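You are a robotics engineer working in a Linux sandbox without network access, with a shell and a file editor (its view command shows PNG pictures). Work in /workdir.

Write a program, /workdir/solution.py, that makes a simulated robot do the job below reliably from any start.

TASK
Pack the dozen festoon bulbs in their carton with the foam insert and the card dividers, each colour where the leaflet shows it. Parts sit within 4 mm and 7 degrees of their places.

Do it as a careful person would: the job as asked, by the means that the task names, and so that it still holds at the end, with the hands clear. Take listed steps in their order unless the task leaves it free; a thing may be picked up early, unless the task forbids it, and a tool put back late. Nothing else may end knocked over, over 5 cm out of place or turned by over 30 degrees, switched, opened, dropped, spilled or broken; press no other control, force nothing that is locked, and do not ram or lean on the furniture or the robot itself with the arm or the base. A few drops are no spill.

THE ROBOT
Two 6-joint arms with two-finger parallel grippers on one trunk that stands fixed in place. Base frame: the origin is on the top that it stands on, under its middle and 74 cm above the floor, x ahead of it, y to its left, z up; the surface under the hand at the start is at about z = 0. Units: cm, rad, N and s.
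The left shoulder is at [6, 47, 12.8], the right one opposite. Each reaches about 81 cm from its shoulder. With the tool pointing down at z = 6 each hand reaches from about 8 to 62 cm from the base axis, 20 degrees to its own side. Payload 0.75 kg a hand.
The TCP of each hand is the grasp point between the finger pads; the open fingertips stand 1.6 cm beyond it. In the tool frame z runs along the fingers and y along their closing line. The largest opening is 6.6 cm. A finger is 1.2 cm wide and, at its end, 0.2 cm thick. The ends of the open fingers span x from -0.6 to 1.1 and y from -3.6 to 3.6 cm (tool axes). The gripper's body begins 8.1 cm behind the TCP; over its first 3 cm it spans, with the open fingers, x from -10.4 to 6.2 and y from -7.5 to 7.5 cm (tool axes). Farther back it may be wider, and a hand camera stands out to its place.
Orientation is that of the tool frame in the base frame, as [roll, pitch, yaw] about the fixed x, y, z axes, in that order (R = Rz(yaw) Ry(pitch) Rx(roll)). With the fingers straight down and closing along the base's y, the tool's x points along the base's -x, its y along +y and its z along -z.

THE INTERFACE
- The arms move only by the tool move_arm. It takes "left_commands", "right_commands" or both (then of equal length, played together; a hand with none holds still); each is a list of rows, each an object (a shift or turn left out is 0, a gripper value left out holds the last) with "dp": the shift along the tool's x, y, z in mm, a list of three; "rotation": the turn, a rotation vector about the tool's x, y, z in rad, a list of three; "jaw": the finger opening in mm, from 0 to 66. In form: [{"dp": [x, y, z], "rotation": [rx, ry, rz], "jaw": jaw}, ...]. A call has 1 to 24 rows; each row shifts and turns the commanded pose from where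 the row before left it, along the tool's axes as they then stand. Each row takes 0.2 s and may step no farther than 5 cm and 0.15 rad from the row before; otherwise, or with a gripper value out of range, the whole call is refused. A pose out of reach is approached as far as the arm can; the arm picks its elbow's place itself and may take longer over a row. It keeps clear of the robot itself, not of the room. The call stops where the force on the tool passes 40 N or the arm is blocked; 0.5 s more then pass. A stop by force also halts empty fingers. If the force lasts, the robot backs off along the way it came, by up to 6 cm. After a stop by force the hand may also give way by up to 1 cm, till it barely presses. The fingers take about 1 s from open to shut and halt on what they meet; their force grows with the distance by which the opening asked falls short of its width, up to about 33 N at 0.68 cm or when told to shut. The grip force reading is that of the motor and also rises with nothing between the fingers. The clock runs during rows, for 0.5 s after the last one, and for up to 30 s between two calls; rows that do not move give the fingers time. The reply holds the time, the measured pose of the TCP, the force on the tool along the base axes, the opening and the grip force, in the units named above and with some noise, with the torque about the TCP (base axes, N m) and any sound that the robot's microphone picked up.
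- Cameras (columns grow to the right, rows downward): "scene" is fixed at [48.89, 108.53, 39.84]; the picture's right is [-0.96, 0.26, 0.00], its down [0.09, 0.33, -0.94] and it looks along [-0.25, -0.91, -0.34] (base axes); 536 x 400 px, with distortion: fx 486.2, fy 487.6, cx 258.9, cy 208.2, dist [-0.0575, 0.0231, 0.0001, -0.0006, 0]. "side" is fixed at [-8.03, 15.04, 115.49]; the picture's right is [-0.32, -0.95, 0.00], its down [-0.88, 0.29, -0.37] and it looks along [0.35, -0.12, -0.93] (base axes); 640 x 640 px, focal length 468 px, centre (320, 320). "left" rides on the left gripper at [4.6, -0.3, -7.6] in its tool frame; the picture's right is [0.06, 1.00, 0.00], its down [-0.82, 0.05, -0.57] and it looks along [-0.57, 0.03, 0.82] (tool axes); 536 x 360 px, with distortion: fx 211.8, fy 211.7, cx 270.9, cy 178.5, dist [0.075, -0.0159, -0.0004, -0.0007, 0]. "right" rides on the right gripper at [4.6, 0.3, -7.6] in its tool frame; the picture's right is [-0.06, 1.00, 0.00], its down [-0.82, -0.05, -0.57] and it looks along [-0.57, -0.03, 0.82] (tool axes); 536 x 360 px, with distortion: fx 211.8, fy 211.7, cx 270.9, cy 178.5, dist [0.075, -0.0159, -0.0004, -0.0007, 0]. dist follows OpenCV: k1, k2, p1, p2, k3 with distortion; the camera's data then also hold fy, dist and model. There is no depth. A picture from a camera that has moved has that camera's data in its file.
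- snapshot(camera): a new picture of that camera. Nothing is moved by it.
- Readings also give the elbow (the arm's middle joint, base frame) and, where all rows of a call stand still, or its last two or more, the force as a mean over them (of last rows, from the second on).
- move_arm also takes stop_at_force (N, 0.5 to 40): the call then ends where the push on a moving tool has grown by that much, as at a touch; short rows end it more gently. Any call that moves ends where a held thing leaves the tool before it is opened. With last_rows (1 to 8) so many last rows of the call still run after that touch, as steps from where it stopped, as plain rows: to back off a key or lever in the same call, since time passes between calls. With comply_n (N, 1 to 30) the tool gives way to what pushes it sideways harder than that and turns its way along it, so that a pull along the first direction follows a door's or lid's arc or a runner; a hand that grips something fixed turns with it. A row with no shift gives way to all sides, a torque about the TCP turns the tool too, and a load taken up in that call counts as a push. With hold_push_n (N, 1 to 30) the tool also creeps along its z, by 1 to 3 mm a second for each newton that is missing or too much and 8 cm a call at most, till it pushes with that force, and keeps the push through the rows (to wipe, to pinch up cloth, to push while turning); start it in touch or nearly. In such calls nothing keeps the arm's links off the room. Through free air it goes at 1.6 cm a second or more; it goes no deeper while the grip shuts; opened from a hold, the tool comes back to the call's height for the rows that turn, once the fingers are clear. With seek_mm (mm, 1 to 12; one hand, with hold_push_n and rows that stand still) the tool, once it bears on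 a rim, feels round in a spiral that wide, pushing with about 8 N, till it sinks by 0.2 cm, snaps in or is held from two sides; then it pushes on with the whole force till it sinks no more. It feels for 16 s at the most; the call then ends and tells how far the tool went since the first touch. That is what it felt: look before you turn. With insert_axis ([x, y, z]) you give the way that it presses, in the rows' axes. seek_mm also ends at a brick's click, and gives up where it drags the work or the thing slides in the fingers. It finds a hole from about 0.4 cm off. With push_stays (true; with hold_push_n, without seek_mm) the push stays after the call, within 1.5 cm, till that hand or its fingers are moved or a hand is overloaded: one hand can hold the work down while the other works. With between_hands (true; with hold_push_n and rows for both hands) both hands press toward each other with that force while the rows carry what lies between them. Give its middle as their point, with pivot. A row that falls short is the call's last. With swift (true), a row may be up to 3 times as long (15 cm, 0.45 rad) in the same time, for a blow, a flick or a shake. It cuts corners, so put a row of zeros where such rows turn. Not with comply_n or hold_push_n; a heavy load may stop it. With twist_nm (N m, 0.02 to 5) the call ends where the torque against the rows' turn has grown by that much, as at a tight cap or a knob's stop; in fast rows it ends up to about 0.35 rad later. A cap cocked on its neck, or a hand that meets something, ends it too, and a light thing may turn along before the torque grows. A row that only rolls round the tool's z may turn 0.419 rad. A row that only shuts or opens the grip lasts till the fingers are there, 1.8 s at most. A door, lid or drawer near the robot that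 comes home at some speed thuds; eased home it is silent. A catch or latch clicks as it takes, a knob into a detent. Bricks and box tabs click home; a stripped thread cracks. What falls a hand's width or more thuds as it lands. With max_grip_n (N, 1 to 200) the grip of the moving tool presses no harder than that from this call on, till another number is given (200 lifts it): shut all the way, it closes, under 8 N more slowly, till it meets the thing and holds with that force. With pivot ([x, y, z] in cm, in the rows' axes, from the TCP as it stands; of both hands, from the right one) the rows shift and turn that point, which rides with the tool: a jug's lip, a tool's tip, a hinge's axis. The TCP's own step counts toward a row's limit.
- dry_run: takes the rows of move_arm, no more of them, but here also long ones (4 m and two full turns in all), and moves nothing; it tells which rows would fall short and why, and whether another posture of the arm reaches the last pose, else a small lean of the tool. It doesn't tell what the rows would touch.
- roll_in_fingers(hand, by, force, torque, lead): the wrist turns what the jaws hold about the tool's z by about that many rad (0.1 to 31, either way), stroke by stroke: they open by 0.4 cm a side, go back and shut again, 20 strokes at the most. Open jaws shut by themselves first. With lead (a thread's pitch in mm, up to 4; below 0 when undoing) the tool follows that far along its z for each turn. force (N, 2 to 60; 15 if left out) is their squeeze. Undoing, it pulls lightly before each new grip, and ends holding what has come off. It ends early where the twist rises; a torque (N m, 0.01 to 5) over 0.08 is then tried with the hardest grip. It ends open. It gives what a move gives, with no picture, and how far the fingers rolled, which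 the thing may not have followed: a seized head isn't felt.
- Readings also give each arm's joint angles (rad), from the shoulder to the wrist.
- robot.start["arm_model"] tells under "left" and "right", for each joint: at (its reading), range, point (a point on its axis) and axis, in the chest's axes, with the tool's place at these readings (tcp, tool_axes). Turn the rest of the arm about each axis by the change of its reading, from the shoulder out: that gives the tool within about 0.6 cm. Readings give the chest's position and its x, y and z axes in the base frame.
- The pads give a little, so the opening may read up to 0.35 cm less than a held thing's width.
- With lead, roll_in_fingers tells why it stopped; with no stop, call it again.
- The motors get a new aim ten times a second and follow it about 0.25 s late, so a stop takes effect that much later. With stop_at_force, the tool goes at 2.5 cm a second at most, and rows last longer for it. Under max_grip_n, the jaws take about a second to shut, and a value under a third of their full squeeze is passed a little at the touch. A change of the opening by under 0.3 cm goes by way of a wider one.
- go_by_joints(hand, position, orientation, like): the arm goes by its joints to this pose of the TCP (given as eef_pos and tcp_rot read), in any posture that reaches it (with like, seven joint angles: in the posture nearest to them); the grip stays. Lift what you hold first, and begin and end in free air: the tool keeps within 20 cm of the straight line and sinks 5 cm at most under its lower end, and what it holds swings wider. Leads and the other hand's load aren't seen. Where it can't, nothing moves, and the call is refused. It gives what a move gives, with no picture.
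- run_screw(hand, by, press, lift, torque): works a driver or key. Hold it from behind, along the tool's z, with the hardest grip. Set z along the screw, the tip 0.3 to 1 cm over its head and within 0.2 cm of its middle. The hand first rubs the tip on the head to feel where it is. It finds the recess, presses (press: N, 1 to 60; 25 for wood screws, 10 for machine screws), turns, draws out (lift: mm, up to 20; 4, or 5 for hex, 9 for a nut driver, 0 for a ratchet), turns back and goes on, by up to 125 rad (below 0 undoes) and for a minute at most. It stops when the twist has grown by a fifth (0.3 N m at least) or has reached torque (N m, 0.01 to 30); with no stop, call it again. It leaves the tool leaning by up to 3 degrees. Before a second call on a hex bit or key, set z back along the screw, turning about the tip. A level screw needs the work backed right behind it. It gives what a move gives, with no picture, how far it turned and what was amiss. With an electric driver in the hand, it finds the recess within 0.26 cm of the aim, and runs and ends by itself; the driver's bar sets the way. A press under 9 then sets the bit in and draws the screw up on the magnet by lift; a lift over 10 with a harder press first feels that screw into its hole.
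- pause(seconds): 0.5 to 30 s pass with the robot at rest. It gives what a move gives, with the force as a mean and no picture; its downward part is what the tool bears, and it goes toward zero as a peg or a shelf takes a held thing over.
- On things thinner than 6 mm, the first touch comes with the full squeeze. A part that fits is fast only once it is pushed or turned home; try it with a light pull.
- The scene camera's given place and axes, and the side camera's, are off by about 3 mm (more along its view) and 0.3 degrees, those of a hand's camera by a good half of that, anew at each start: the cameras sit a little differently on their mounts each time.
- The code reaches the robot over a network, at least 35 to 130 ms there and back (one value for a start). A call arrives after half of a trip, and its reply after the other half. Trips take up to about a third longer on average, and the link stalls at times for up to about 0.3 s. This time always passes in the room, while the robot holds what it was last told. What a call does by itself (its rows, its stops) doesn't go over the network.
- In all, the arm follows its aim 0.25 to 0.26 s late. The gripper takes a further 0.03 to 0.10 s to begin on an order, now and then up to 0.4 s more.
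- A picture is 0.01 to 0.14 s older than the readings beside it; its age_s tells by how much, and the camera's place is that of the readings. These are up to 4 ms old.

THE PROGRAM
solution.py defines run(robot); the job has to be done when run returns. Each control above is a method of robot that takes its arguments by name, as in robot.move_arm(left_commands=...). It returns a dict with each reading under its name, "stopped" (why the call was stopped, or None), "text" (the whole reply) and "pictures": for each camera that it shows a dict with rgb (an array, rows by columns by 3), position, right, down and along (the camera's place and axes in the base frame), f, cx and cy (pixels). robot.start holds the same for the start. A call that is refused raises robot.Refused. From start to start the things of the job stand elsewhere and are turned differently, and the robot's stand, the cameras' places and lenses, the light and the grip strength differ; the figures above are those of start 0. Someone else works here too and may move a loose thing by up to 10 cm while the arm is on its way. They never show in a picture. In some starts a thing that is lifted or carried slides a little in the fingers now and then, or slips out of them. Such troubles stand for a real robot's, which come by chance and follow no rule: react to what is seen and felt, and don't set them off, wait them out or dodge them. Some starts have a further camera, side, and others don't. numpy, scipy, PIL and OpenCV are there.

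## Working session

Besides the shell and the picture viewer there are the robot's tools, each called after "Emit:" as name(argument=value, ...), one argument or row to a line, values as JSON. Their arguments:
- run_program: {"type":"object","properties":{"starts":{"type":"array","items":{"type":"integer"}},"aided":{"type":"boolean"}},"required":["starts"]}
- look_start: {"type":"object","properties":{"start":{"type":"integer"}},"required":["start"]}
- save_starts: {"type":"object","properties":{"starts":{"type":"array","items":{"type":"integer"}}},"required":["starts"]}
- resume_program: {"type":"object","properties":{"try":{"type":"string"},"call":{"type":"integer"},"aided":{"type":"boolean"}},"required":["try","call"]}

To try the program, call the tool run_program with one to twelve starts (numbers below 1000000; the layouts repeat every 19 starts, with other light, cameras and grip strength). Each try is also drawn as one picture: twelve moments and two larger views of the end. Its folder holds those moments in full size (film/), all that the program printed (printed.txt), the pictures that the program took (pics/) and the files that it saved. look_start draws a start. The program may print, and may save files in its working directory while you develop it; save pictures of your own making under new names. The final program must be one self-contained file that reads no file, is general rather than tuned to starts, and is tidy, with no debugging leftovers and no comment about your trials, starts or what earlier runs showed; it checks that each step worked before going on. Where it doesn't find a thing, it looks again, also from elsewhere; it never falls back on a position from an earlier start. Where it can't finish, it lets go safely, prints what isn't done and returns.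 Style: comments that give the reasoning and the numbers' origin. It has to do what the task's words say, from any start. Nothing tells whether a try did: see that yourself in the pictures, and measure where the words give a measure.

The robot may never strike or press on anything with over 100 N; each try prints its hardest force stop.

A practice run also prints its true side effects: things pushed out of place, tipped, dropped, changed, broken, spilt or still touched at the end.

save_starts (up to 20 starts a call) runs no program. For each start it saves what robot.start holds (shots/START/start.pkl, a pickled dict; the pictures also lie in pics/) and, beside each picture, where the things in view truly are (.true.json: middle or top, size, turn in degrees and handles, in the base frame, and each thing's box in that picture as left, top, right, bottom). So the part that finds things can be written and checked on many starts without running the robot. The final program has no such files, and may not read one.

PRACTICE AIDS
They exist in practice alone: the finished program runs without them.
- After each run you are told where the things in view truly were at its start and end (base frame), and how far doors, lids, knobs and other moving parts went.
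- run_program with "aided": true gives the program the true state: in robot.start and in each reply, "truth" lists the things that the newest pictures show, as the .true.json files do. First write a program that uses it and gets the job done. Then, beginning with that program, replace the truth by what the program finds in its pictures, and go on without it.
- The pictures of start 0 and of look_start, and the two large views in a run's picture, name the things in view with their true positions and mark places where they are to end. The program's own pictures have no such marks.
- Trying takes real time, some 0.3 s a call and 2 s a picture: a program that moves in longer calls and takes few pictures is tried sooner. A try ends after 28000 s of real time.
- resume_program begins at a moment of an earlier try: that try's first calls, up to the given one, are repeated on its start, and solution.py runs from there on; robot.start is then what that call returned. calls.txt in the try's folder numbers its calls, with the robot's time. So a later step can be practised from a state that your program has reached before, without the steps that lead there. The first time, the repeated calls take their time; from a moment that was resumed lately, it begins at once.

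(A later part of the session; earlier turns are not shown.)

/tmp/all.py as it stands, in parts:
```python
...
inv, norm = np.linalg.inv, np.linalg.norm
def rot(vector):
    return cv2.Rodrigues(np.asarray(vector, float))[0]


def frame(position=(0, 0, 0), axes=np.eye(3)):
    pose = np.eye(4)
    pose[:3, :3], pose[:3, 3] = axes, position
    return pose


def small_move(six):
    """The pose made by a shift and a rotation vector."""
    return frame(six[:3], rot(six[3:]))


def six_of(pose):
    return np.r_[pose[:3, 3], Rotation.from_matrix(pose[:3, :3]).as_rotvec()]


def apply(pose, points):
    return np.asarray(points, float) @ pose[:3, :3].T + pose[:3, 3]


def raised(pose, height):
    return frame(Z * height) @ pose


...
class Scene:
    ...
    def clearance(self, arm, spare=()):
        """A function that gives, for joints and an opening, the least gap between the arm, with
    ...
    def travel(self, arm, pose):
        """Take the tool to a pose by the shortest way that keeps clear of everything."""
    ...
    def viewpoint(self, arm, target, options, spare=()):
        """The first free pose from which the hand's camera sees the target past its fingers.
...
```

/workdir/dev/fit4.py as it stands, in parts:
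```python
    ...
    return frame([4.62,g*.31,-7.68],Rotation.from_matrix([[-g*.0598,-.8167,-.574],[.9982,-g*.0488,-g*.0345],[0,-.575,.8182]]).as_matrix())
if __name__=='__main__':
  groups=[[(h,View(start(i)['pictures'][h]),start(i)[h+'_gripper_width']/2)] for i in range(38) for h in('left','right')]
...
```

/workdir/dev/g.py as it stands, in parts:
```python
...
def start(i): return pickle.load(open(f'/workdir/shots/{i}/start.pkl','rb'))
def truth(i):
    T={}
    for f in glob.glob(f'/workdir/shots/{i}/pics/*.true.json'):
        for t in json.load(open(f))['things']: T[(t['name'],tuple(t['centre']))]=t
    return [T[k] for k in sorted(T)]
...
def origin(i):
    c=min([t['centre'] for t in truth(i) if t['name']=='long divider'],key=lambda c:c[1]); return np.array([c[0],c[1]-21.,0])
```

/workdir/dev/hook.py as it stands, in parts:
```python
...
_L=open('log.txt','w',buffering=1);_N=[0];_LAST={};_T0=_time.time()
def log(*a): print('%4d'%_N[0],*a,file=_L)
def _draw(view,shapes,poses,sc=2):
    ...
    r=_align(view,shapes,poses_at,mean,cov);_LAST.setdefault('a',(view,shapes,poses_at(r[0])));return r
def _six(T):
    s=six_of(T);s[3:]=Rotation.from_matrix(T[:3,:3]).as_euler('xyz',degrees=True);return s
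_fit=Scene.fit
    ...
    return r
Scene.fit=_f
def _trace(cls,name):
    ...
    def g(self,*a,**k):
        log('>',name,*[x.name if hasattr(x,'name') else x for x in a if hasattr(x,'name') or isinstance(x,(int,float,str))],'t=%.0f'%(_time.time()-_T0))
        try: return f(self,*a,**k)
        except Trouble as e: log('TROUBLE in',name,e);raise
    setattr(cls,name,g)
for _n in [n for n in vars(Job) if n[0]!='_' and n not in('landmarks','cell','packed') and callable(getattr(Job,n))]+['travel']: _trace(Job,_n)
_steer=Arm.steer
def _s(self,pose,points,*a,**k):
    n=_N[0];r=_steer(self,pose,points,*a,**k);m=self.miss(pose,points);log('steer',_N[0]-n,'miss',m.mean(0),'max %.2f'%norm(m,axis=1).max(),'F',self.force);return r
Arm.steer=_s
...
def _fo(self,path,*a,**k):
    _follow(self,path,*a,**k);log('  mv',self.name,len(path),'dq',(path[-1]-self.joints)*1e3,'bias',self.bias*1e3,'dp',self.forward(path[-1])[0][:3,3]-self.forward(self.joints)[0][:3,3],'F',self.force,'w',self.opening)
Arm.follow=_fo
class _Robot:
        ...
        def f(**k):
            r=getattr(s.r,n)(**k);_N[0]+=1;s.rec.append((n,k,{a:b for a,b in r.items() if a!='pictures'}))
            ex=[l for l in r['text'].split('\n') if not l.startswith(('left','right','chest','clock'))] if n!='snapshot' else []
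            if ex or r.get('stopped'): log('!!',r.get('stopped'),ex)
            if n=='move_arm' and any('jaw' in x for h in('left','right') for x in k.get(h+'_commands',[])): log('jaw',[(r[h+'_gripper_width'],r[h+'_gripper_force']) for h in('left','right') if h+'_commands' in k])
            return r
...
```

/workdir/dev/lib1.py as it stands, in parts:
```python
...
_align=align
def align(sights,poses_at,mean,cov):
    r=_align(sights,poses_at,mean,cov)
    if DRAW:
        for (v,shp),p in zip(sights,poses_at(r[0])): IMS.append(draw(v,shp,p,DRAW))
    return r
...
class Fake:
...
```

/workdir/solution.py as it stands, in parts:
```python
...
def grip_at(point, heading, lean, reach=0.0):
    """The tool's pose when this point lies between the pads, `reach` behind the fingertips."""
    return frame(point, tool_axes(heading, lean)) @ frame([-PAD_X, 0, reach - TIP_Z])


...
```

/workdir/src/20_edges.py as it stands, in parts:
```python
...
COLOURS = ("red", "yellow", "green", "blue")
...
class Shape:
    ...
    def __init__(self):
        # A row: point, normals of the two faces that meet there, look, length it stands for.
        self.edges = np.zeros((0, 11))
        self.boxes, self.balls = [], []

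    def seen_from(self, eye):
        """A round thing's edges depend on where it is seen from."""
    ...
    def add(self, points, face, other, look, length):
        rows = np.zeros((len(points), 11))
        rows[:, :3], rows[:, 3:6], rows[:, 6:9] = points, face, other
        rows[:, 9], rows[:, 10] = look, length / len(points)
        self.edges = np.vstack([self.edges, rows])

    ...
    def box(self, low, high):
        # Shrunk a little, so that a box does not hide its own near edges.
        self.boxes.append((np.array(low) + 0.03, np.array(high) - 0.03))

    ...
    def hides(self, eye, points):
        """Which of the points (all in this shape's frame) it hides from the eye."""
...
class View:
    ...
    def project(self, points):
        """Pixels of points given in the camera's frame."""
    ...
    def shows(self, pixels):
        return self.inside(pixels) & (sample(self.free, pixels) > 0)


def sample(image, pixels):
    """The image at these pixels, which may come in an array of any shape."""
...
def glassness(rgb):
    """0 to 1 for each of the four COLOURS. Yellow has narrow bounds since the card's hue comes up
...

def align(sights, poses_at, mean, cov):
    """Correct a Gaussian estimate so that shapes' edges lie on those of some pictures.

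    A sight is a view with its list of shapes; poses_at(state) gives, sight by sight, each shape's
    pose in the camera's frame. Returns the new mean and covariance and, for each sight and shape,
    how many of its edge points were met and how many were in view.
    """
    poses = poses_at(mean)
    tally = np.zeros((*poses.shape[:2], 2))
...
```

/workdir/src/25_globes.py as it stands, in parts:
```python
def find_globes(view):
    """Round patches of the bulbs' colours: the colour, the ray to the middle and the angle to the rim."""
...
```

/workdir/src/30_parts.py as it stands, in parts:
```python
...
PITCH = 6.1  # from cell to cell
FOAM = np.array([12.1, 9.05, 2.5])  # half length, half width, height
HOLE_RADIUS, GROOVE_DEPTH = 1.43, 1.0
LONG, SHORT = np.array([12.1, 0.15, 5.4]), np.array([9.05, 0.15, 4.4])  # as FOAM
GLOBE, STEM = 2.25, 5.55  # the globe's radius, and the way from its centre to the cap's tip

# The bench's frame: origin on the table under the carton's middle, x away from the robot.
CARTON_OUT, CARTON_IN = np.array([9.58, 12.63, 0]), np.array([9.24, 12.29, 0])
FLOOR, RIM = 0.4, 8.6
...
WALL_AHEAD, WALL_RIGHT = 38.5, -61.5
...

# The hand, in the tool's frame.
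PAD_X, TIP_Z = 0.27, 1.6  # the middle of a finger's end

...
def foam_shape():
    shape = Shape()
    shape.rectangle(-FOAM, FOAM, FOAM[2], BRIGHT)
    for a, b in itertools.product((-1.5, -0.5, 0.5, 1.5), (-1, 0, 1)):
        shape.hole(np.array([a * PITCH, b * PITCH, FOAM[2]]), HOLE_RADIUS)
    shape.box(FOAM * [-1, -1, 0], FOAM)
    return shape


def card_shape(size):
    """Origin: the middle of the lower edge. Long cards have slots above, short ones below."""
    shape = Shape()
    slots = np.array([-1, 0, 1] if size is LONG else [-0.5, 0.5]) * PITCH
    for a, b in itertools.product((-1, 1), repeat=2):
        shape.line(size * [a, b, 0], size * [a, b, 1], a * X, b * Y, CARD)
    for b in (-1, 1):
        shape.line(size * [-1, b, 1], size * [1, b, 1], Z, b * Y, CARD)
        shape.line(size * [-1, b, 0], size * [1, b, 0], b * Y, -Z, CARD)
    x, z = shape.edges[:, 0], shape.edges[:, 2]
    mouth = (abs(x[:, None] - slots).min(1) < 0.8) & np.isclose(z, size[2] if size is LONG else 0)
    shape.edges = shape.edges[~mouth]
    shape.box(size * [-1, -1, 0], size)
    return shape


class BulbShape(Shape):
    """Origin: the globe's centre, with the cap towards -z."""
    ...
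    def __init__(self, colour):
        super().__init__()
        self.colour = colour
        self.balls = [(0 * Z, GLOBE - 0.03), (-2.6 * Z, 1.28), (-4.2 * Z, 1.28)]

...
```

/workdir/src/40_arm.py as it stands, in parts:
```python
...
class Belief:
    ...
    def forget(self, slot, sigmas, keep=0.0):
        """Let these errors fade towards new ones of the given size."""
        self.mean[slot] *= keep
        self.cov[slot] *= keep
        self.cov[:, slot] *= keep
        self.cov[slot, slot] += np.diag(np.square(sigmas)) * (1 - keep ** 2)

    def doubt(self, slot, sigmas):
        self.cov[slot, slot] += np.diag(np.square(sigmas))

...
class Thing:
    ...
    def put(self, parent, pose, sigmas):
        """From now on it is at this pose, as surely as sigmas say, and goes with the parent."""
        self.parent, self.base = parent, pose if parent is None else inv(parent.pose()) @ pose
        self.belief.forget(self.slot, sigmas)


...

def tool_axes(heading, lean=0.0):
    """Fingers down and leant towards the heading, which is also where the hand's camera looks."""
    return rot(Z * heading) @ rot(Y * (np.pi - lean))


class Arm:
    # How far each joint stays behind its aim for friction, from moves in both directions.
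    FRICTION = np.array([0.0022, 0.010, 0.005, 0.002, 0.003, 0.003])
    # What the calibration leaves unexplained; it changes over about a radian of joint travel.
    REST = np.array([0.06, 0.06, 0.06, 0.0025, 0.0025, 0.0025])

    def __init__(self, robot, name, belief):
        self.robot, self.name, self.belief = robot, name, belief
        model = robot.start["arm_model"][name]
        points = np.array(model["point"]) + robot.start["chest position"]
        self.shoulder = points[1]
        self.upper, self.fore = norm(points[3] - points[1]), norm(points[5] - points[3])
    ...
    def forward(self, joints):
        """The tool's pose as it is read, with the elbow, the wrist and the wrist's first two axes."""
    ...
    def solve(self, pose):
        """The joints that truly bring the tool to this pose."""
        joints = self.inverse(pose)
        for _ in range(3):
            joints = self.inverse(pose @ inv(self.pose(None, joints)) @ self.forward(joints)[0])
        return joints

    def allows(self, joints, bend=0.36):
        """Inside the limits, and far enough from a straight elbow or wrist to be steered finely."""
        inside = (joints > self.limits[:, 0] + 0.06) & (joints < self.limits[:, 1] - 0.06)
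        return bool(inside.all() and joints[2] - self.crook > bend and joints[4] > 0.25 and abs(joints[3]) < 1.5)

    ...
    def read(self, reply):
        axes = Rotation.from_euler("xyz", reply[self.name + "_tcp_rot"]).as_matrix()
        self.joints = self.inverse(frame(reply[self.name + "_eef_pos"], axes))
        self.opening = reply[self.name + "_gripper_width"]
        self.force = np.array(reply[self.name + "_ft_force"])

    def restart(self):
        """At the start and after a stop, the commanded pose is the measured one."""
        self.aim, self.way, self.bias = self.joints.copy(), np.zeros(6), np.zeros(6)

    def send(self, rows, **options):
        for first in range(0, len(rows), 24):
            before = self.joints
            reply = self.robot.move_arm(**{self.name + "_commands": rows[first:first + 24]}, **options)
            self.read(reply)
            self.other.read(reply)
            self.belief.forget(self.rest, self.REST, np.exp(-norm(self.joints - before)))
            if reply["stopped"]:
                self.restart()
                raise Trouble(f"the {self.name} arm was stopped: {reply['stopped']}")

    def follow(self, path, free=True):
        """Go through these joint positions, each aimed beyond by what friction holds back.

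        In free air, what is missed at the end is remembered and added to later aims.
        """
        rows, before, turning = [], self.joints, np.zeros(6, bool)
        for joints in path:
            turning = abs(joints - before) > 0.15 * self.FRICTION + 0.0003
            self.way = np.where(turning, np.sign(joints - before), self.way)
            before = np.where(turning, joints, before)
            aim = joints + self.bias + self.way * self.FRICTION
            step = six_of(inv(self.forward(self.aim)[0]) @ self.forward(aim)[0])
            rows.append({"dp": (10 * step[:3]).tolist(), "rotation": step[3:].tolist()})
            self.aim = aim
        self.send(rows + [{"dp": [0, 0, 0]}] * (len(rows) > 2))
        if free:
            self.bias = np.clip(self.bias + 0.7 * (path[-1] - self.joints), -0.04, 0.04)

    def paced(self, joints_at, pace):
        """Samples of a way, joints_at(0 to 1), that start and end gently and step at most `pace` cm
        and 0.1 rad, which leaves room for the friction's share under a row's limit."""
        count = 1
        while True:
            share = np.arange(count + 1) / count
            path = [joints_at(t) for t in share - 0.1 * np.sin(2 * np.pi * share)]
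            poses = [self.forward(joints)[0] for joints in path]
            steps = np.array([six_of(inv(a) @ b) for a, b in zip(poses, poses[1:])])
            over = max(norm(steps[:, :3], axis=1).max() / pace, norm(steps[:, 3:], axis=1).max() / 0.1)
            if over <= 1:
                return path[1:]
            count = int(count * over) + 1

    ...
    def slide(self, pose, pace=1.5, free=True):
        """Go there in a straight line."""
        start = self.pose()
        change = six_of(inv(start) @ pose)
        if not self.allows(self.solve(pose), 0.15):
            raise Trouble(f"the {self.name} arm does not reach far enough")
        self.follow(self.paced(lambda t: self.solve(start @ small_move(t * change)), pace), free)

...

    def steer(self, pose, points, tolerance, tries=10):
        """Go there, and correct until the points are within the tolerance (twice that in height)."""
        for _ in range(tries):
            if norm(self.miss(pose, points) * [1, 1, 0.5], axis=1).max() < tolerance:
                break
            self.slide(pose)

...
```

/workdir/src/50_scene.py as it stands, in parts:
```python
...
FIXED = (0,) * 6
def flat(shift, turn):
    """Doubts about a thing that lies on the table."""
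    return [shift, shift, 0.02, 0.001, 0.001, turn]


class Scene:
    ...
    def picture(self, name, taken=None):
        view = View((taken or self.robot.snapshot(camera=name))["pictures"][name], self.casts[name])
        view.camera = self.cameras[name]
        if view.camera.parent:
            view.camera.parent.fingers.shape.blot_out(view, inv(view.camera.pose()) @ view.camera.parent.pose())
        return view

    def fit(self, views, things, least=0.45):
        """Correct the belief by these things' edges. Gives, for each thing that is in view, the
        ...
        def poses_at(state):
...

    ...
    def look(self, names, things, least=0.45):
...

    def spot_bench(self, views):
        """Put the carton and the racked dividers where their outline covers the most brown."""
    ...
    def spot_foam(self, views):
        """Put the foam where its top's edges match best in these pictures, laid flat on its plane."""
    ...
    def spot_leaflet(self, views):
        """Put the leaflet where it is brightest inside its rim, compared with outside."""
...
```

View /workdir/v/a.png

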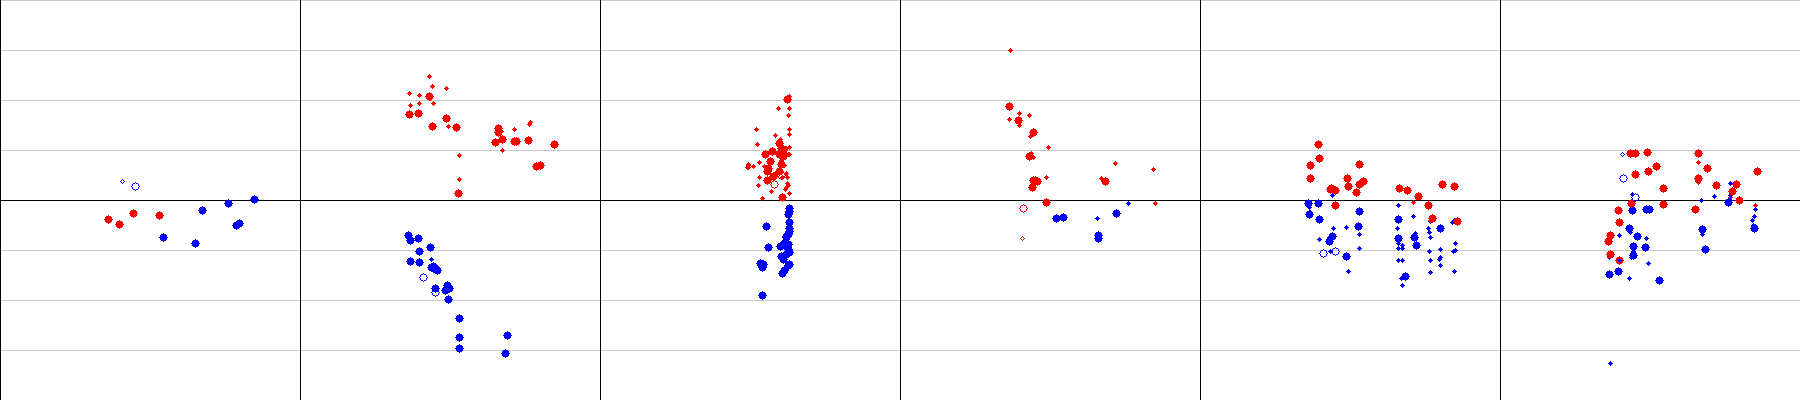

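```bash
cd /workdir; python3 - <<'E'
p='src/40_arm.py';s=open(p).read()
s=s.replace('''    FRICTION = np.array([0.0022, 0.010, 0.005, 0.002, 0.003, 0.003])
''','''    FRICTION = np.array([0.0015, 0.007, 0.007, 0.002, 0.003, 0.003])
    # How closely a joint that is moved comes to where it should.
    SCATTER = np.array([0.0012, 0.003, 0.003, 0.002, 0.0025, 0.003])
''')
s=s.replace("self.aim, self.way, self.bias = self.joints.copy(), np.zeros(6), np.zeros(6)","self.aim, self.bias = self.joints.copy(), np.zeros((2, 6))")
a=s.index("    def follow(");b=s.index("    def paced")
s=s[:a]+'''    def lag(self, joints, way):
        """How far the joints stay behind their aims as they turn one way (1) or the other (-1).
        A joint that is to stand (0) is aimed halfway, where friction holds it best."""
        lags = self.bias + [-self.FRICTION, self.FRICTION]
        stretch = max(norm((self.forward(joints)[2] - self.shoulder)[:2]) - 20, 0)
        lags[:, 1] += -0.00085 * stretch, 0.01 - 0.00022 * stretch  # the shoulder's grow with its load
        return lags.mean(0) + way * (lags[1] - lags[0]) / 2

    def follow(self, path, free=True):
        """Go through these joint positions, each aimed beyond by what friction holds back.

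        In free air, what is missed at the end is remembered and added to later aims.
        """
        rows, before, way = [], self.joints, np.zeros(6)
        for joints in path:
            turning = abs(joints - before) > 0.4 * self.SCATTER
            way = np.where(turning, np.sign(joints - before), way)
            before = np.where(turning, joints, before)
            aim = joints + self.lag(joints, way)
            step = six_of(inv(self.forward(self.aim)[0]) @ self.forward(aim)[0])
            count = int(max(norm(step[:3]) / 4.8, norm(step[3:]) / 0.145)) + 1  # a row's limits
            poses = [small_move(step * share) for share in np.linspace(0, 1, count + 1)]
            for part in (six_of(inv(a) @ b) for a, b in zip(poses, poses[1:])):
                rows.append({"dp": (10 * part[:3]).tolist(), "rotation": part[3:].tolist()})
            self.aim = aim
        self.send(rows + [STILL] * (len(rows) > 2))
        if free:
            # What holds for one way holds for the other too, except at the shoulder and the elbow.
            carries = np.where(way == [[-1], [1]], 1, [1, 0, 0.3, 1, 1, 1])
            self.bias = np.clip(self.bias + 0.6 * carries * (path[-1] - self.joints), -0.03, 0.03)

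'''+s[b:]
a=s.index("    def steer(")
s=s[:a]+'''    def nudge(self, pose, points):
        """Make up a small miss of these points with those joints that do more good than harm."""
        def misses(joints):
            now = self.pose(None, joints)
            shifts = (apply(pose, points) - apply(now, points)) * [1, 1, 0.4] / np.sqrt(len(points))
            return np.r_[shifts.ravel(), 4 * six_of(inv(now) @ pose)[3:]]

        miss = misses(self.joints)
        slopes = np.array([miss - misses(self.joints + step) for step in 1e-4 * np.eye(6)]).T / 1e-4
        plans = []
        for used in list(itertools.product((0, 1), repeat=6))[1:]:
            change = np.linalg.lstsq(slopes * used, miss, rcond=None)[0]
            plans.append((norm(miss - slopes @ change) ** 2 + norm(slopes * used * self.SCATTER) ** 2, change))
        self.follow([self.joints + min(plans, key=lambda plan: plan[0])[1]])

    def steer(self, pose, points, tolerance, tries=10):
        """Go there, and correct until the points are within the tolerance (2.5 times that in height)."""
        for _ in range(tries):
            miss = self.miss(pose, points)
            if norm(miss * [1, 1, 0.4], axis=1).max() < tolerance:
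                break
            if norm(miss, axis=1).max() > 1.2 or norm(six_of(inv(pose) @ self.pose())[3:]) > 0.05:
                self.slide(pose)
            else:
                self.nudge(pose, points)

    def jaws(self, opening, force=200):
        self.send([{"jaw": 10 * opening}, STILL, STILL], max_grip_n=force)
'''
s=s.replace('''def tool_axes(''','''STILL = {"dp": [0, 0, 0]}


def tool_axes(''')
open(p,'w').write(s)

p='src/50_scene.py';s=open(p).read()
s+='''
    def sees(self, view, points, size, camera=None, spare=()):
        """Which balls of this size round these points the camera sees, from its place or another."""
        camera = view.camera.pose() if camera is None else camera
        seen = apply(inv(camera), points)
        around = seen[:, None] + size * np.array([X, -X, Y, -Y])
        clear = view.shows(view.project(around)).all(1) & (seen[:, 2] > 3)
        for thing in self.things:
            if thing not in spare:
                back = inv(thing.pose())
                clear &= ~thing.shape.hides(apply(back, camera[:3, 3]), apply(back, points))
        return clear

    def colours_at(self, view, points):
        pixels = view.project(apply(inv(view.camera.pose()), points))
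        return glassness(sample(view.rgb, pixels)) * view.shows(pixels)[..., None]

    def read_chart(self, view):
        """The colours in the leaflet's view from above, far row first, or None."""
        dots = np.array([[row, column, 0] for row in (1, 0, -1) for column in (1.5, 0.5, -0.5, -1.5)]) * CHART_PITCH
        shifts = np.mgrid[-2:2.1:0.2, -2:2.1:0.2, :1].reshape(3, -1).T
        spots = CHART + shifts[:, None, None] + dots[:, None] + 0.45 * np.array([X, -X, Y, -Y])
        shown = self.colours_at(view, apply(self.leaflet.pose(), spots)).mean(2)
        shown = shown[shown.max(2).sum(1).argmax()]
        # A bulb in front of the chart would colour the corners between the dots too.
        corners = CHART + shifts[:, None, None] + dots[:, None] + CHART_PITCH / 2 * np.array([X + Y, -X - Y])
        return list(shown.argmax(1)) if shown.max(1).min() > 0.7 else None

    def loose_bulbs(self):
        return [bulb for bulb in self.bulbs if bulb.parent is self.bench]

    def spot_bulbs(self, view):
        """Bring the list of loose bulbs up to date with a picture from a hand."""
        camera, bench = view.camera.pose(), self.bench.pose()
        for bulb in self.loose_bulbs():
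            probes = bulb.pose()[:3, 3] + np.r_[np.eye(3), -np.eye(3)]
            if (self.sees(view, probes, 0.5, spare=[bulb]).all()
                    and self.colours_at(view, probes)[:, bulb.shape.colour].mean() < 0.25):
                self.drop(bulb)
        for colour, ray, angle in find_globes(view):
            way = GLOBE / np.sin(angle)
            centre, ray = apply(camera, ray * way), camera[:3, :3] @ ray
            place = apply(inv(bench), centre)
            if way > 42 or not 0.5 < centre[2] < 8 or place[1] > 45 or (abs(place) < CARTON_OUT + 1)[:2].all():
                continue
            bulb = next((bulb for bulb in self.bulbs if bulb.shape.colour == colour
                         and norm(bulb.pose()[:3, 3] - centre) < 4.4), None)
            if bulb is None:
                bulb = self.add(COLOURS[colour] + " bulb", BulbShape(colour), self.bench)
                self.bulbs.append(bulb)
            elif bulb.parent is not self.bench or way > bulb.seen_from and norm(np.cross(bulb.pose()[:3, 3] - centre, ray)) < 1:
                continue
            bulb.seen_from, axes = way, np.eye(3)
            if centre[2] < 3.9:  # halfway between a lying and a standing bulb's height
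                lying = [rot(Z * yaw) @ rot(Y * LYING) for yaw in np.arange(72) * np.pi / 36]
                neck = np.array([[0, side, -along] for side in (-1, 0, 1) for along in (2.4, 2.9)])
                axes = max(lying, key=lambda axes: self.colours_at(view, centre + neck @ axes.T)[:, colour].sum())
            height = GLOBE if centre[2] < 3.9 else STEM + 0.1
            bulb.put(self.bench, frame(centre + ray * (height - centre[2]) / ray[2], axes), FIXED)

    def drop(self, bulb):
        self.belief.forget(bulb.slot, FIXED)
        self.things.remove(bulb)
        self.bulbs.remove(bulb)
'''
open(p,'w').write(s)
p='src/30_parts.py';s=open(p).read()
s=s.replace('''
# The hand, in''','''CHART, CHART_PITCH = np.array([4.45, -13.4, 0]), 2.17  # the dots of its panel "from above"

# The hand, in''').replace('''
# The bench's frame''','''LYING = np.radians(79)  # the tilt of a bulb that rests on its globe and its cap

# The bench's frame''')
open(p,'w').write(s)
E
cat > src/60_job.py <<'E'


# ---------------------------------------------------------------------------
# The job
# ---------------------------------------------------------------------------

OPEN = 6.6
CARRY = RIM + 2  # the height of a carried part's lowest point


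def grip_at(point, heading, lean, reach):
    """The tool's pose when this point lies between the pads, `reach` behind the fingertips."""
    return frame(point, tool_axes(heading, lean)) @ frame([-PAD_X, 0, reach - TIP_Z])


def backed(pose, way):
    return pose @ frame(-way * Z)


class Job(Scene):
    def find_bench(self):
        views = [self.picture(name, self.robot.start) for name in self.fixed + ["left", "right"]]
        self.spot_bench(views)
        self.spot_foam(views[:-2])
        for view in views:
            self.fit([view], self.landmarks())
        self.spot_leaflet(views)

    def landmarks(self):
        return [self.carton, self.tray, self.foam, *self.cards]

    def survey(self):
        arm = self.right
        ground = apply(self.bench.pose(), np.mgrid[-34:WALL_AHEAD:3, WALL_RIGHT + 3:22:3, STEM:STEM + 1].reshape(3, -1).T)
        gap = self.clearance(arm)
        poses = [self.bench.pose() @ frame([x, y, 24], tool_axes(heading, lean)) for x, y, heading, lean in itertools.product(
            range(-24, 25, 8), range(-44, 9, 13), (0, 1.57), (0, 0.3))]
        poses = [pose for pose in poses if arm.allows(arm.solve(pose)) and gap(arm.solve(pose)) > 3]
        view = self.picture(arm.name)
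        while True:
            self.fit([view], self.landmarks())
            self.spot_bulbs(view)
            ground = ground[~(self.sees(view, ground, 2) & (norm(ground - view.camera.pose()[:3, 3], axis=1) < 39))]
            if len(self.bulbs) >= 12:
                return
            gains = [(self.sees(view, ground, 2, pose @ arm.mount) & (norm(ground - (pose @ arm.mount)[:3, 3], axis=1) < 39)).sum() for pose in poses]
            if max(gains) == 0:
                return
            self.travel(arm, poses.pop(np.argmax(gains)))
            view = self.picture(arm.name)

    def watch(self, arm, heading):
        """Put the idle hand where its camera sees what the other one lowers into the carton."""
        options = itertools.product(heading * np.array([1, 1.2, 1.4, 0.8]), (0.85, 0.7), (34, 38))
        pose = self.viewpoint(arm, apply(self.bench.pose(), [0, 0, 7]), options, [arm.other])
        if norm(arm.miss(pose, [0 * Z, 9 * X])) > 3:
            self.travel(arm, pose)

    def workable(self, arm, gap, poses, opening):
        """The least gap at these poses, or -1 if one is out of reach."""
        stops = [arm.solve(pose) for pose in poses]
        return min(gap(joints, opening) for joints in stops) if all(map(arm.allows, stops)) else -1

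    def choose(self, arm, part, grips, goals, opening):
        """The first of the grips (in the part's frame), and a goal for it, that the arm can make."""
        gap = self.clearance(arm, (part, arm.other))
        for grip, goal in itertools.product(grips, goals):
            ends = part.pose(), self.bench.pose() @ goal
            poses = [raised(pose, height) @ grip for pose in ends for height in (0, CARRY - pose[2, 3])]
            if self.workable(arm, gap, poses, opening) > 0.5:
                return grip, goal
        return None

    def take(self, arm, part, grip, opening, force, depth, doubts):
        tips = np.array([[PAD_X, side * opening / 2, TIP_Z] for side in (-1, 1)])
        self.travel(arm, backed(part.pose() @ grip, 10))
        for way in (depth + 2, depth + 0.6):
            self.belief.doubt(part.slot, doubts)
            self.look([arm.name], {*self.landmarks(), part})
            arm.steer(backed(part.pose() @ grip, way), tips, 0.2)
        arm.jaws(opening)
        arm.steer(part.pose() @ grip, tips, 0.08)
        self.look([arm.name], {*self.landmarks(), part})
        arm.steer(part.pose() @ grip, tips, 0.08)
        arm.jaws(0, force)
        part.put(arm, part.pose(), [0.1, 0.1, 0.1, 0.015, 0.015, 0.015])
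        arm.held = part
        self.look([arm.name], [part])
        arm.slide(raised(arm.pose(), 4), 1)
        arm.slide(raised(arm.pose(), CARRY + 0.5 - apply(part.pose(), part.shape.feet)[:, 2].min()))

    def track(self, arm):
        """Look at the held part with both hands. It may have slid between the pads."""
        part, views = arm.held, [self.picture(arm.name), self.picture(arm.other.name)]
        pad = inv(part.pose()) @ arm.pose() @ frame([PAD_X, 0, 0.6])
        moves = np.array([six_of(pad @ small_move(step) @ inv(pad)) for step in 1e-4 * np.eye(6)]).T / 1e-4
        before, results = (self.belief.mean, self.belief.cov), []
        for bonus, sigmas in ((0.07, [0.02, 0.01, 0.02, 0.003, 0.005, 0.003]), (0, [0.4, 0.02, 0.6, 0.02, 0.08, 0.02])):
            self.belief.mean, self.belief.cov = (array.copy() for array in before)
            self.belief.cov[part.slot, part.slot] += (moves * sigmas) @ (moves * sigmas).T
            share = self.fit(views, {*self.landmarks(), part}).get(part, 0)
            results.append((share + bonus, self.belief.mean, self.belief.cov))
        share, self.belief.mean, self.belief.cov = max(results, key=lambda result: result[0])
        return share

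    def aim(self, arm, goal, level):
        """The tool's pose that holds the part over its goal with its feet at this level, and the feet."""
        in_hand, feet = inv(arm.pose()) @ arm.held.pose(), arm.held.shape.feet
        pose = self.bench.pose() @ goal
        return raised(pose, level - apply(pose, feet)[0, 2]) @ inv(in_hand), apply(in_hand, feet)

    def lower(self, arm, goal, level):
        pose, feet = self.aim(arm, goal, level)
        for _ in range(3):
            arm.steer(pose, feet, 0.1, 1)
            if arm.force[2] > 9:
                break
        return -arm.miss(pose, feet)[:, 2].mean()

    def insert(self, arm, goal, gates, end, opening):
        part = arm.held
        self.travel(arm, self.aim(arm, goal, CARRY)[0])
        self.track(arm)
        for gate in gates:
            self.lower(arm, goal, gate + 0.6)
            self.track(arm)
            arm.steer(*self.aim(arm, goal, gate + 0.35), 0.07)
            self.lower(arm, goal, gate - 0.5)
        self.lower(arm, goal, end)
        self.track(arm)
        arm.jaws(opening)
        arm.held = None
        part.put(self.carton, self.bench.pose() @ goal, [0.12, 0.12, 0.3, 0.02, 0.02, 0.01])
        arm.slide(raised(arm.pose(), RIM + 7 - arm.pose()[2, 3]))
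        arm.jaws(OPEN)
        self.look([arm.name, arm.other.name], {*self.landmarks(), part})
        print(part.name, six_of(inv(self.bench.pose() @ goal) @ part.pose()).round(2))

    def move_card(self, arm, card, grip, goal, gate):
        self.watch(arm.other, np.sign(arm.shoulder[1]) * (0.8 if gate < 5 else 1.3))
        self.take(arm, card, grip, 1.6, 20, 1.7, [0.05, 0.02, 0, 0.01, 0, 0])
        self.insert(arm, goal, [RIM, gate], goal[2, 3], 1.6)

    def place_foam(self):
        grips = [grip_at([a * PITCH, b * PITCH, FOAM[2]], h, 0, 1.1)
                 for b in (0, -1, 1) for a in (0, -1, 1) for h in (-np.pi / 2, np.pi / 2)]
        goals = [frame(FLOOR * Z, rot(Z * turn)) for turn in (-np.pi / 2, np.pi / 2)]
        grip, goal = self.choose(self.left, self.foam, grips, goals, 4.8)
        self.watch(self.right, 1.3)
        self.take(self.left, self.foam, grip, 5.5, 20, 1.1, flat(0.1, 0.01))
        self.insert(self.left, goal, [RIM], FLOOR, 4.8)

    def place_cards(self):
        for card, x in zip(self.cards, (0.5, -0.5)):
            grips = [grip_at([-a * PITCH, 0, LONG[2]], 0, lean, 1.7) for a in (0.5, 1.5) for lean in (0.3, 0.45)]
            goal = frame([x * PITCH, 0, FLOOR + FOAM[2] - GROOVE_DEPTH], rot(-Z * np.pi / 2))
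            self.move_card(self.left, card, *self.choose(self.left, card, grips, [goal], 1.6), 2.9)
        for card, y in zip(self.cards[2:], (-1, 0, 1)):
            grips = [grip_at([0, 0, SHORT[2]], 0, lean, 1.7) for lean in (0.3, 0.45, 0.55)]
            goal, relay = (frame([0, k * PITCH, FLOOR + FOAM[2]]) for k in (y, 1))
            plan = self.choose(self.left, card, grips, [goal], 1.6)
            self.move_card(self.left, card, *(plan or self.choose(self.left, card, grips, [relay], 1.6)), 7.3)
            if not plan:
                self.move_card(self.right, card, *self.choose(self.right, card, grips, [goal], 1.6), 7.3)

    def plan_bulb(self, arm, bulb, cell):
        gap = self.clearance(arm, (bulb, arm.other))
        for lean in (0.2, 0.35, 0.5, 0.65, 0.8, 0, -0.2):
            grip = grip_at(0 * Z, 0, lean, 1.0)
            for heading in np.pi / 4 * np.array([1, 3, -1, -3]):
                goal = frame(cell, rot(Z * heading))
                poses = [raised(self.bench.pose() @ goal, height) @ grip for height in (1.6, CARRY)]
                if self.workable(arm, gap, poses, 4.9) > 0:
                    break
            else:
                continue
            options = []
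            for turn in np.arange(24) * np.pi / 12:
                pose = bulb.pose() @ frame(0 * Z, rot(Z * turn)) @ grip
                room = self.workable(arm, gap, [pose, backed(pose, 3), backed(pose, 10), raised(pose, CARRY)], OPEN)
                joints = arm.solve(pose)
                options.append((min(room, 1.5) - 0.1 * abs(joints[5]) - 0.3 * abs(joints[3]), room, turn))
            _, room, turn = max(options)
            if room > 0.5:
                bulb.put(self.bench, bulb.pose() @ frame(0 * Z, rot(Z * turn)), FIXED)
                return grip, goal
        return None

    def place_bulbs(self):
        arm = self.right
        self.watch(self.left, -1.0)
        self.travel(arm, self.viewpoint(arm, apply(self.leaflet.pose(), CHART), itertools.product((0, 0.5, 1), (0.2, 0.4), (26, 30))))
        view = self.picture("right")
        self.fit([view], self.landmarks())
        chart = self.read_chart(view)
        self.survey()
        print(chart, len(self.bulbs))
        middle = (inv(self.bench.pose()) @ self.foam.pose())[:3, 3]
        cells = [np.array([middle[0] + row * PITCH, middle[1] + column * PITCH, FLOOR + STEM]) for row in (1, 0, -1) for column in (1.5, 0.5, -0.5, -1.5)]
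        for colour, cell in zip(chart, cells):
            for bulb in self.loose_bulbs():
                plan = bulb.shape.colour == colour and self.plan_bulb(arm, bulb, cell)
                if plan:
                    self.take(arm, bulb, plan[0], OPEN, 10, 3, [0.5, 0.5, 0.3, 0, 0, 0])
                    self.insert(arm, plan[1], [FLOOR + FOAM[2]], FLOOR + 1.5, 4.9)
                    bulb.put(self.carton, bulb.pose(), FIXED)
                    break
            else:
                print("no plan", colour, cell)


def run(robot):
    job = Job(robot)
    job.find_bench()
    job.place_foam()
    job.place_cards()
    job.place_bulbs()
E
python3 - <<'E'
p='/workdir/src/30_parts.py';s=open(p).read()
s=s.replace('''    shape.box(FOAM * [-1, -1, 0], FOAM)
''','''    shape.box(FOAM * [-1, -1, 0], FOAM)
    shape.feet = FOAM * list(itertools.product((-1, 1), (-1, 1), [0]))
''').replace('''    shape.box(size * [-1, -1, 0], size)
''','''    shape.box(size * [-1, -1, 0], size)
    shape.feet = size * [X, -X]
''').replace("        self.colour = colour\n","        self.colour, self.feet = colour, [-STEM * Z]\n")
open(p,'w').write(s)
p='/workdir/src/20_edges.py';s=open(p).read()
s=s.replace("        self.boxes, self.balls = [], []\n","        self.boxes, self.balls = [], []\n        self.feet = []  # the points that go in first\n")
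open(p,'w').write(s)
p='/workdir/dev/hook.py';s=open(p).read()
a=s.index("def align(");b=s.index("def _six")
s=s[:a]+'''def align(sights,poses_at,mean,cov):
    r=_align(sights,poses_at,mean,cov);_LAST.setdefault('a',(sights,poses_at(r[0])));return r
'''+s[b:]
a=s.index("def _f(");b=s.index("Scene.fit=_f")
s=s[:a]+'''def _s6(T): return ' '.join('%.2f'%x for x in _six(T)[:3])+' / '+' '.join('%.1f'%x for x in _six(T)[3:])
def _f(self,views,things,*a,**k):
    _LAST.pop('a',None);rel=lambda t:inv(self.bench.pose())@t.pose()
    watch=[m.held for m in self.arms if m.held]or[x for x in [views[0].camera.parent] if x]+[t for t in things if hasattr(t.shape,'colour')][:1];b=[rel(x) for x in watch]
    r=_fit(self,views,things,*a,**k)
    log('FIT','+'.join(v.camera.name[:2] for v in views),' '.join(f'{t.name[:2]}{100*r[t]:.0f}' for t in self.things if t in r),*[f'| {x.name[:5]} {_s6(rel(x))} d{rel(x)[:3,3]-p[:3,3]} {np.degrees(norm(six_of(inv(p)@rel(x))[3:])):.1f}' for x,p in zip(watch,b)])
    if 'a' in _LAST:
        for (v,shp),p in zip(*_LAST['a']): cv2.imwrite(f'o{_N[0]:04d}_{v.camera.name}.jpg',_draw(v,shp,p),[1,85])
    return r
'''+s[b:]
s=s.replace("'bias',self.bias*1e3,","").replace("('landmarks','cell','packed')","('landmarks','cell','packed','aim','workable')").replace("def log(*a): print('%4d'%_N[0],*a,file=_L)","def log(*a): print(_N[0],' '.join(' '.join(map(str,a)).split()).replace('[ ','['),file=_L)")
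s=s.replace("r=_steer(self,pose,points,*a,**k);","r=_steer(self,pose,np.array(points),*a,**k);")
open(p,'w').write(s)
E
cat > dev/sim.py <<'E'
# kinematic dry run: no pictures after the start, perfect moves; tests planning only
import lib1
from lib1 import *
class Dry(Fake):
    def __init__(s,i):
        s.start=start(i);s.r={k:v for k,v in s.start.items()};s.n=0;s.rows=0
        s.T={h:frame(s.r[h+'_eef_pos'],Rotation.from_euler('xyz',s.r[h+'_tcp_rot']).as_matrix()) for h in('left','right')}
    def snapshot(s,camera): return s.start
    def move_arm(s,**k):
        s.n+=1
        for h in s.T:
            for row in k.get(h+'_commands',[]):
                dp,ro=np.array(row.get('dp',[0,0,0]))/10,row.get('rotation',[0,0,0]);assert norm(dp)<5 and norm(ro)<.15
                s.T[h]=s.T[h]@frame(dp,rot(ro));s.rows+=1
                if 'jaw' in row: s.r[h+'_gripper_width']=row['jaw']/10 or s.width
            s.r[h+'_eef_pos']=s.T[h][:3,3];s.r[h+'_tcp_rot']=Rotation.from_matrix(s.T[h][:3,:3]).as_euler('xyz')
        return s.r
def make(i):
    R=Dry(i);J=Job(R);V=[J.picture(n,R.start) for n in J.fixed+['left','right']]
    J.spot_bench(V);J.spot_foam(V[:-2])
    for v in V: J.fit([v],J.landmarks())
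    J.spot_leaflet(V)
    J.fit=lambda views,things,least=0:{t:1 for t in things};J.picture=lambda n,t=None:V[-1];J.spot_bulbs=lambda v:None
    J.read_chart=lambda v:[0,1,2,3,2,3,0,1,1,0,3,2]
    for c,p,ax in pickle.load(open('bulbs.pkl','rb'))[i%19]:
        b=J.add(COLOURS[c]+' bulb',BulbShape(c),J.bench,frame(p-origin(i)-[0,3,0],ax));b.seen_from=30;J.bulbs.append(b)
    tk=J.take
    def take(arm,part,*a,**k): R.width={'f':3.44,'l':.19,'s':.19}.get(part.name[0],4.4);return tk(arm,part,*a,**k)
    J.take=take
    return R,J
if __name__=='__main__':
  for i in map(int,sys.argv[1:]):
    R,J=make(i);t=time.time();_p=print;lib1.print=lambda *a:a[0]=='no plan' and _p(*a)
    try: J.place_foam();J.place_cards();J.place_bulbs();print(i,'ok',R.n,R.rows,'%.0f s'%(time.time()-t))
    except Exception as e:
        import traceback;print(i,[f.name for f in traceback.extract_tb(e.__traceback__)],repr(e))
E
cat > dev/t8.py <<'E'
# all 12 bulbs per layout from truth + side pictures -> bulbs.pkl
from lib1 import *
out={}
for i in range(19):
    B=[]
    for t in truth(i)+truth(i+19):
        if 'bulb' in t['name']:
            c=COLOURS.index(t['name'].split()[0]);p=np.array(t['centre'])
            if not any(norm(p[:2]-q[1][:2])<3 for q in B): B.append([c,p+1.65*Z*(t['tilt']<20),np.eye(3),t])
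    for j in(i,i+19):
      S=Scene(Fake(j))
      for cam in('side',):
        v=S.picture(cam,start(j));G=np.mgrid[0:72:.25,-62:25:.25,5.55:6][...,0].transpose(1,2,0);g=S.colours_at(v,G).astype('f4')
        k=cv2.getStructuringElement(2,(17,17)).astype('f4');g=cv2.filter2D(g,-1,k/k.sum())
        for c in range(4):
            while sum(b[0]==c for b in B)<3:
                m=g[...,c]*(cdist(G.reshape(-1,3)[:,:2],[b[1][:2] for b in B]).min(1).reshape(G.shape[:2])>5)
                if m.max()<(.7 if j<19 else .4): break
                B.append([c,G.reshape(-1,3)[m.argmax()],np.eye(3),None])
    for b in B:
        if b[3] and b[3]['tilt']>20: print(i,b[3])
    print(i,len(B),[(b[0],b[1][:2].tolist()) for b in B if not b[3]]);out[i]=[b[:3] for b in B]
pickle.dump(out,open('bulbs.pkl','wb'))
E
cd dev; export OMP_NUM_THREADS=1; python3 t8.py; python3 sim.py 8 & python3 sim.py 0; wait
```

```text
0 12 [(2, [44.25, -3.25]), (3, [44.25, -11.5])]
1 11 [(3, [49.0, -20.0])]
2 12 [(2, [49.5, -6.5]), (3, [11.5, -3.0])]
3 12 [(3, [17.0, -13.75]), (2, [40.5, -19.5])]
4 12 [(2, [57.25, -42.5]), (3, [47.5, -25.25])]
5 {'name': 'red festoon bulb', 'centre': [21.6, -46.5, 1.9], 'size': [4.5, 4.5, 7.8], 'yaw': 125.0, 'tilt': 79, 'foot_top_z': [-1.5, 5.2]}
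5 12 [(2, [61.5, -34.75]), (3, [46.75, -19.0])]
6 12 [(2, [63.75, -26.75]), (3, [32.25, -14.0])]
7 12 [(3, [17.75, -11.0]), (2, [18.0, -19.0])]
8 12 [(3, [46.5, -29.0]), (2, [66.75, -36.0])]
9 12 [(2, [49.25, -4.5])]
10 12 [(2, [49.5, -10.25]), (3, [47.25, -24.5])]
11 12 [(2, [52.0, -22.75]), (3, [40.75, -15.5])]
12 12 [(2, [30.75, -14.25]), (3, [17.5, -15.25])]
13 {'name': 'red festoon bulb', 'centre': [7.9, -32.2, 1.9], 'size': [4.5, 4.5, 7.8], 'yaw': 31.0, 'tilt': 79, 'foot_top_z': [-1.9, 5.7]}
13 12 [(2, [22.25, -14.75]), (3, [42.0, -32.5])]
14 12 [(3, [63.5, -37.75]), (2, [49.0, -18.75])]
15 12 [(2, [36.5, -24.75]), (3, [49.25, -2.25])]
16 12 [(2, [20.0, -21.0]), (3, [41.5, -21.75])]
17 12 [(2, [44.0, -48.5]), (3, [49.25, -11.25])]
18 12 [(2, [16.75, -15.25]), (3, [46.75, -24.25])]
8 ['<module>', 'place_foam'] TypeError('cannot unpack non-iterable NoneType object')
no plan 1 [-6.1   9.15  5.95]
no plan 2 [-6.1  -9.15  5.95]
0 ok 457 2329 18 s
```

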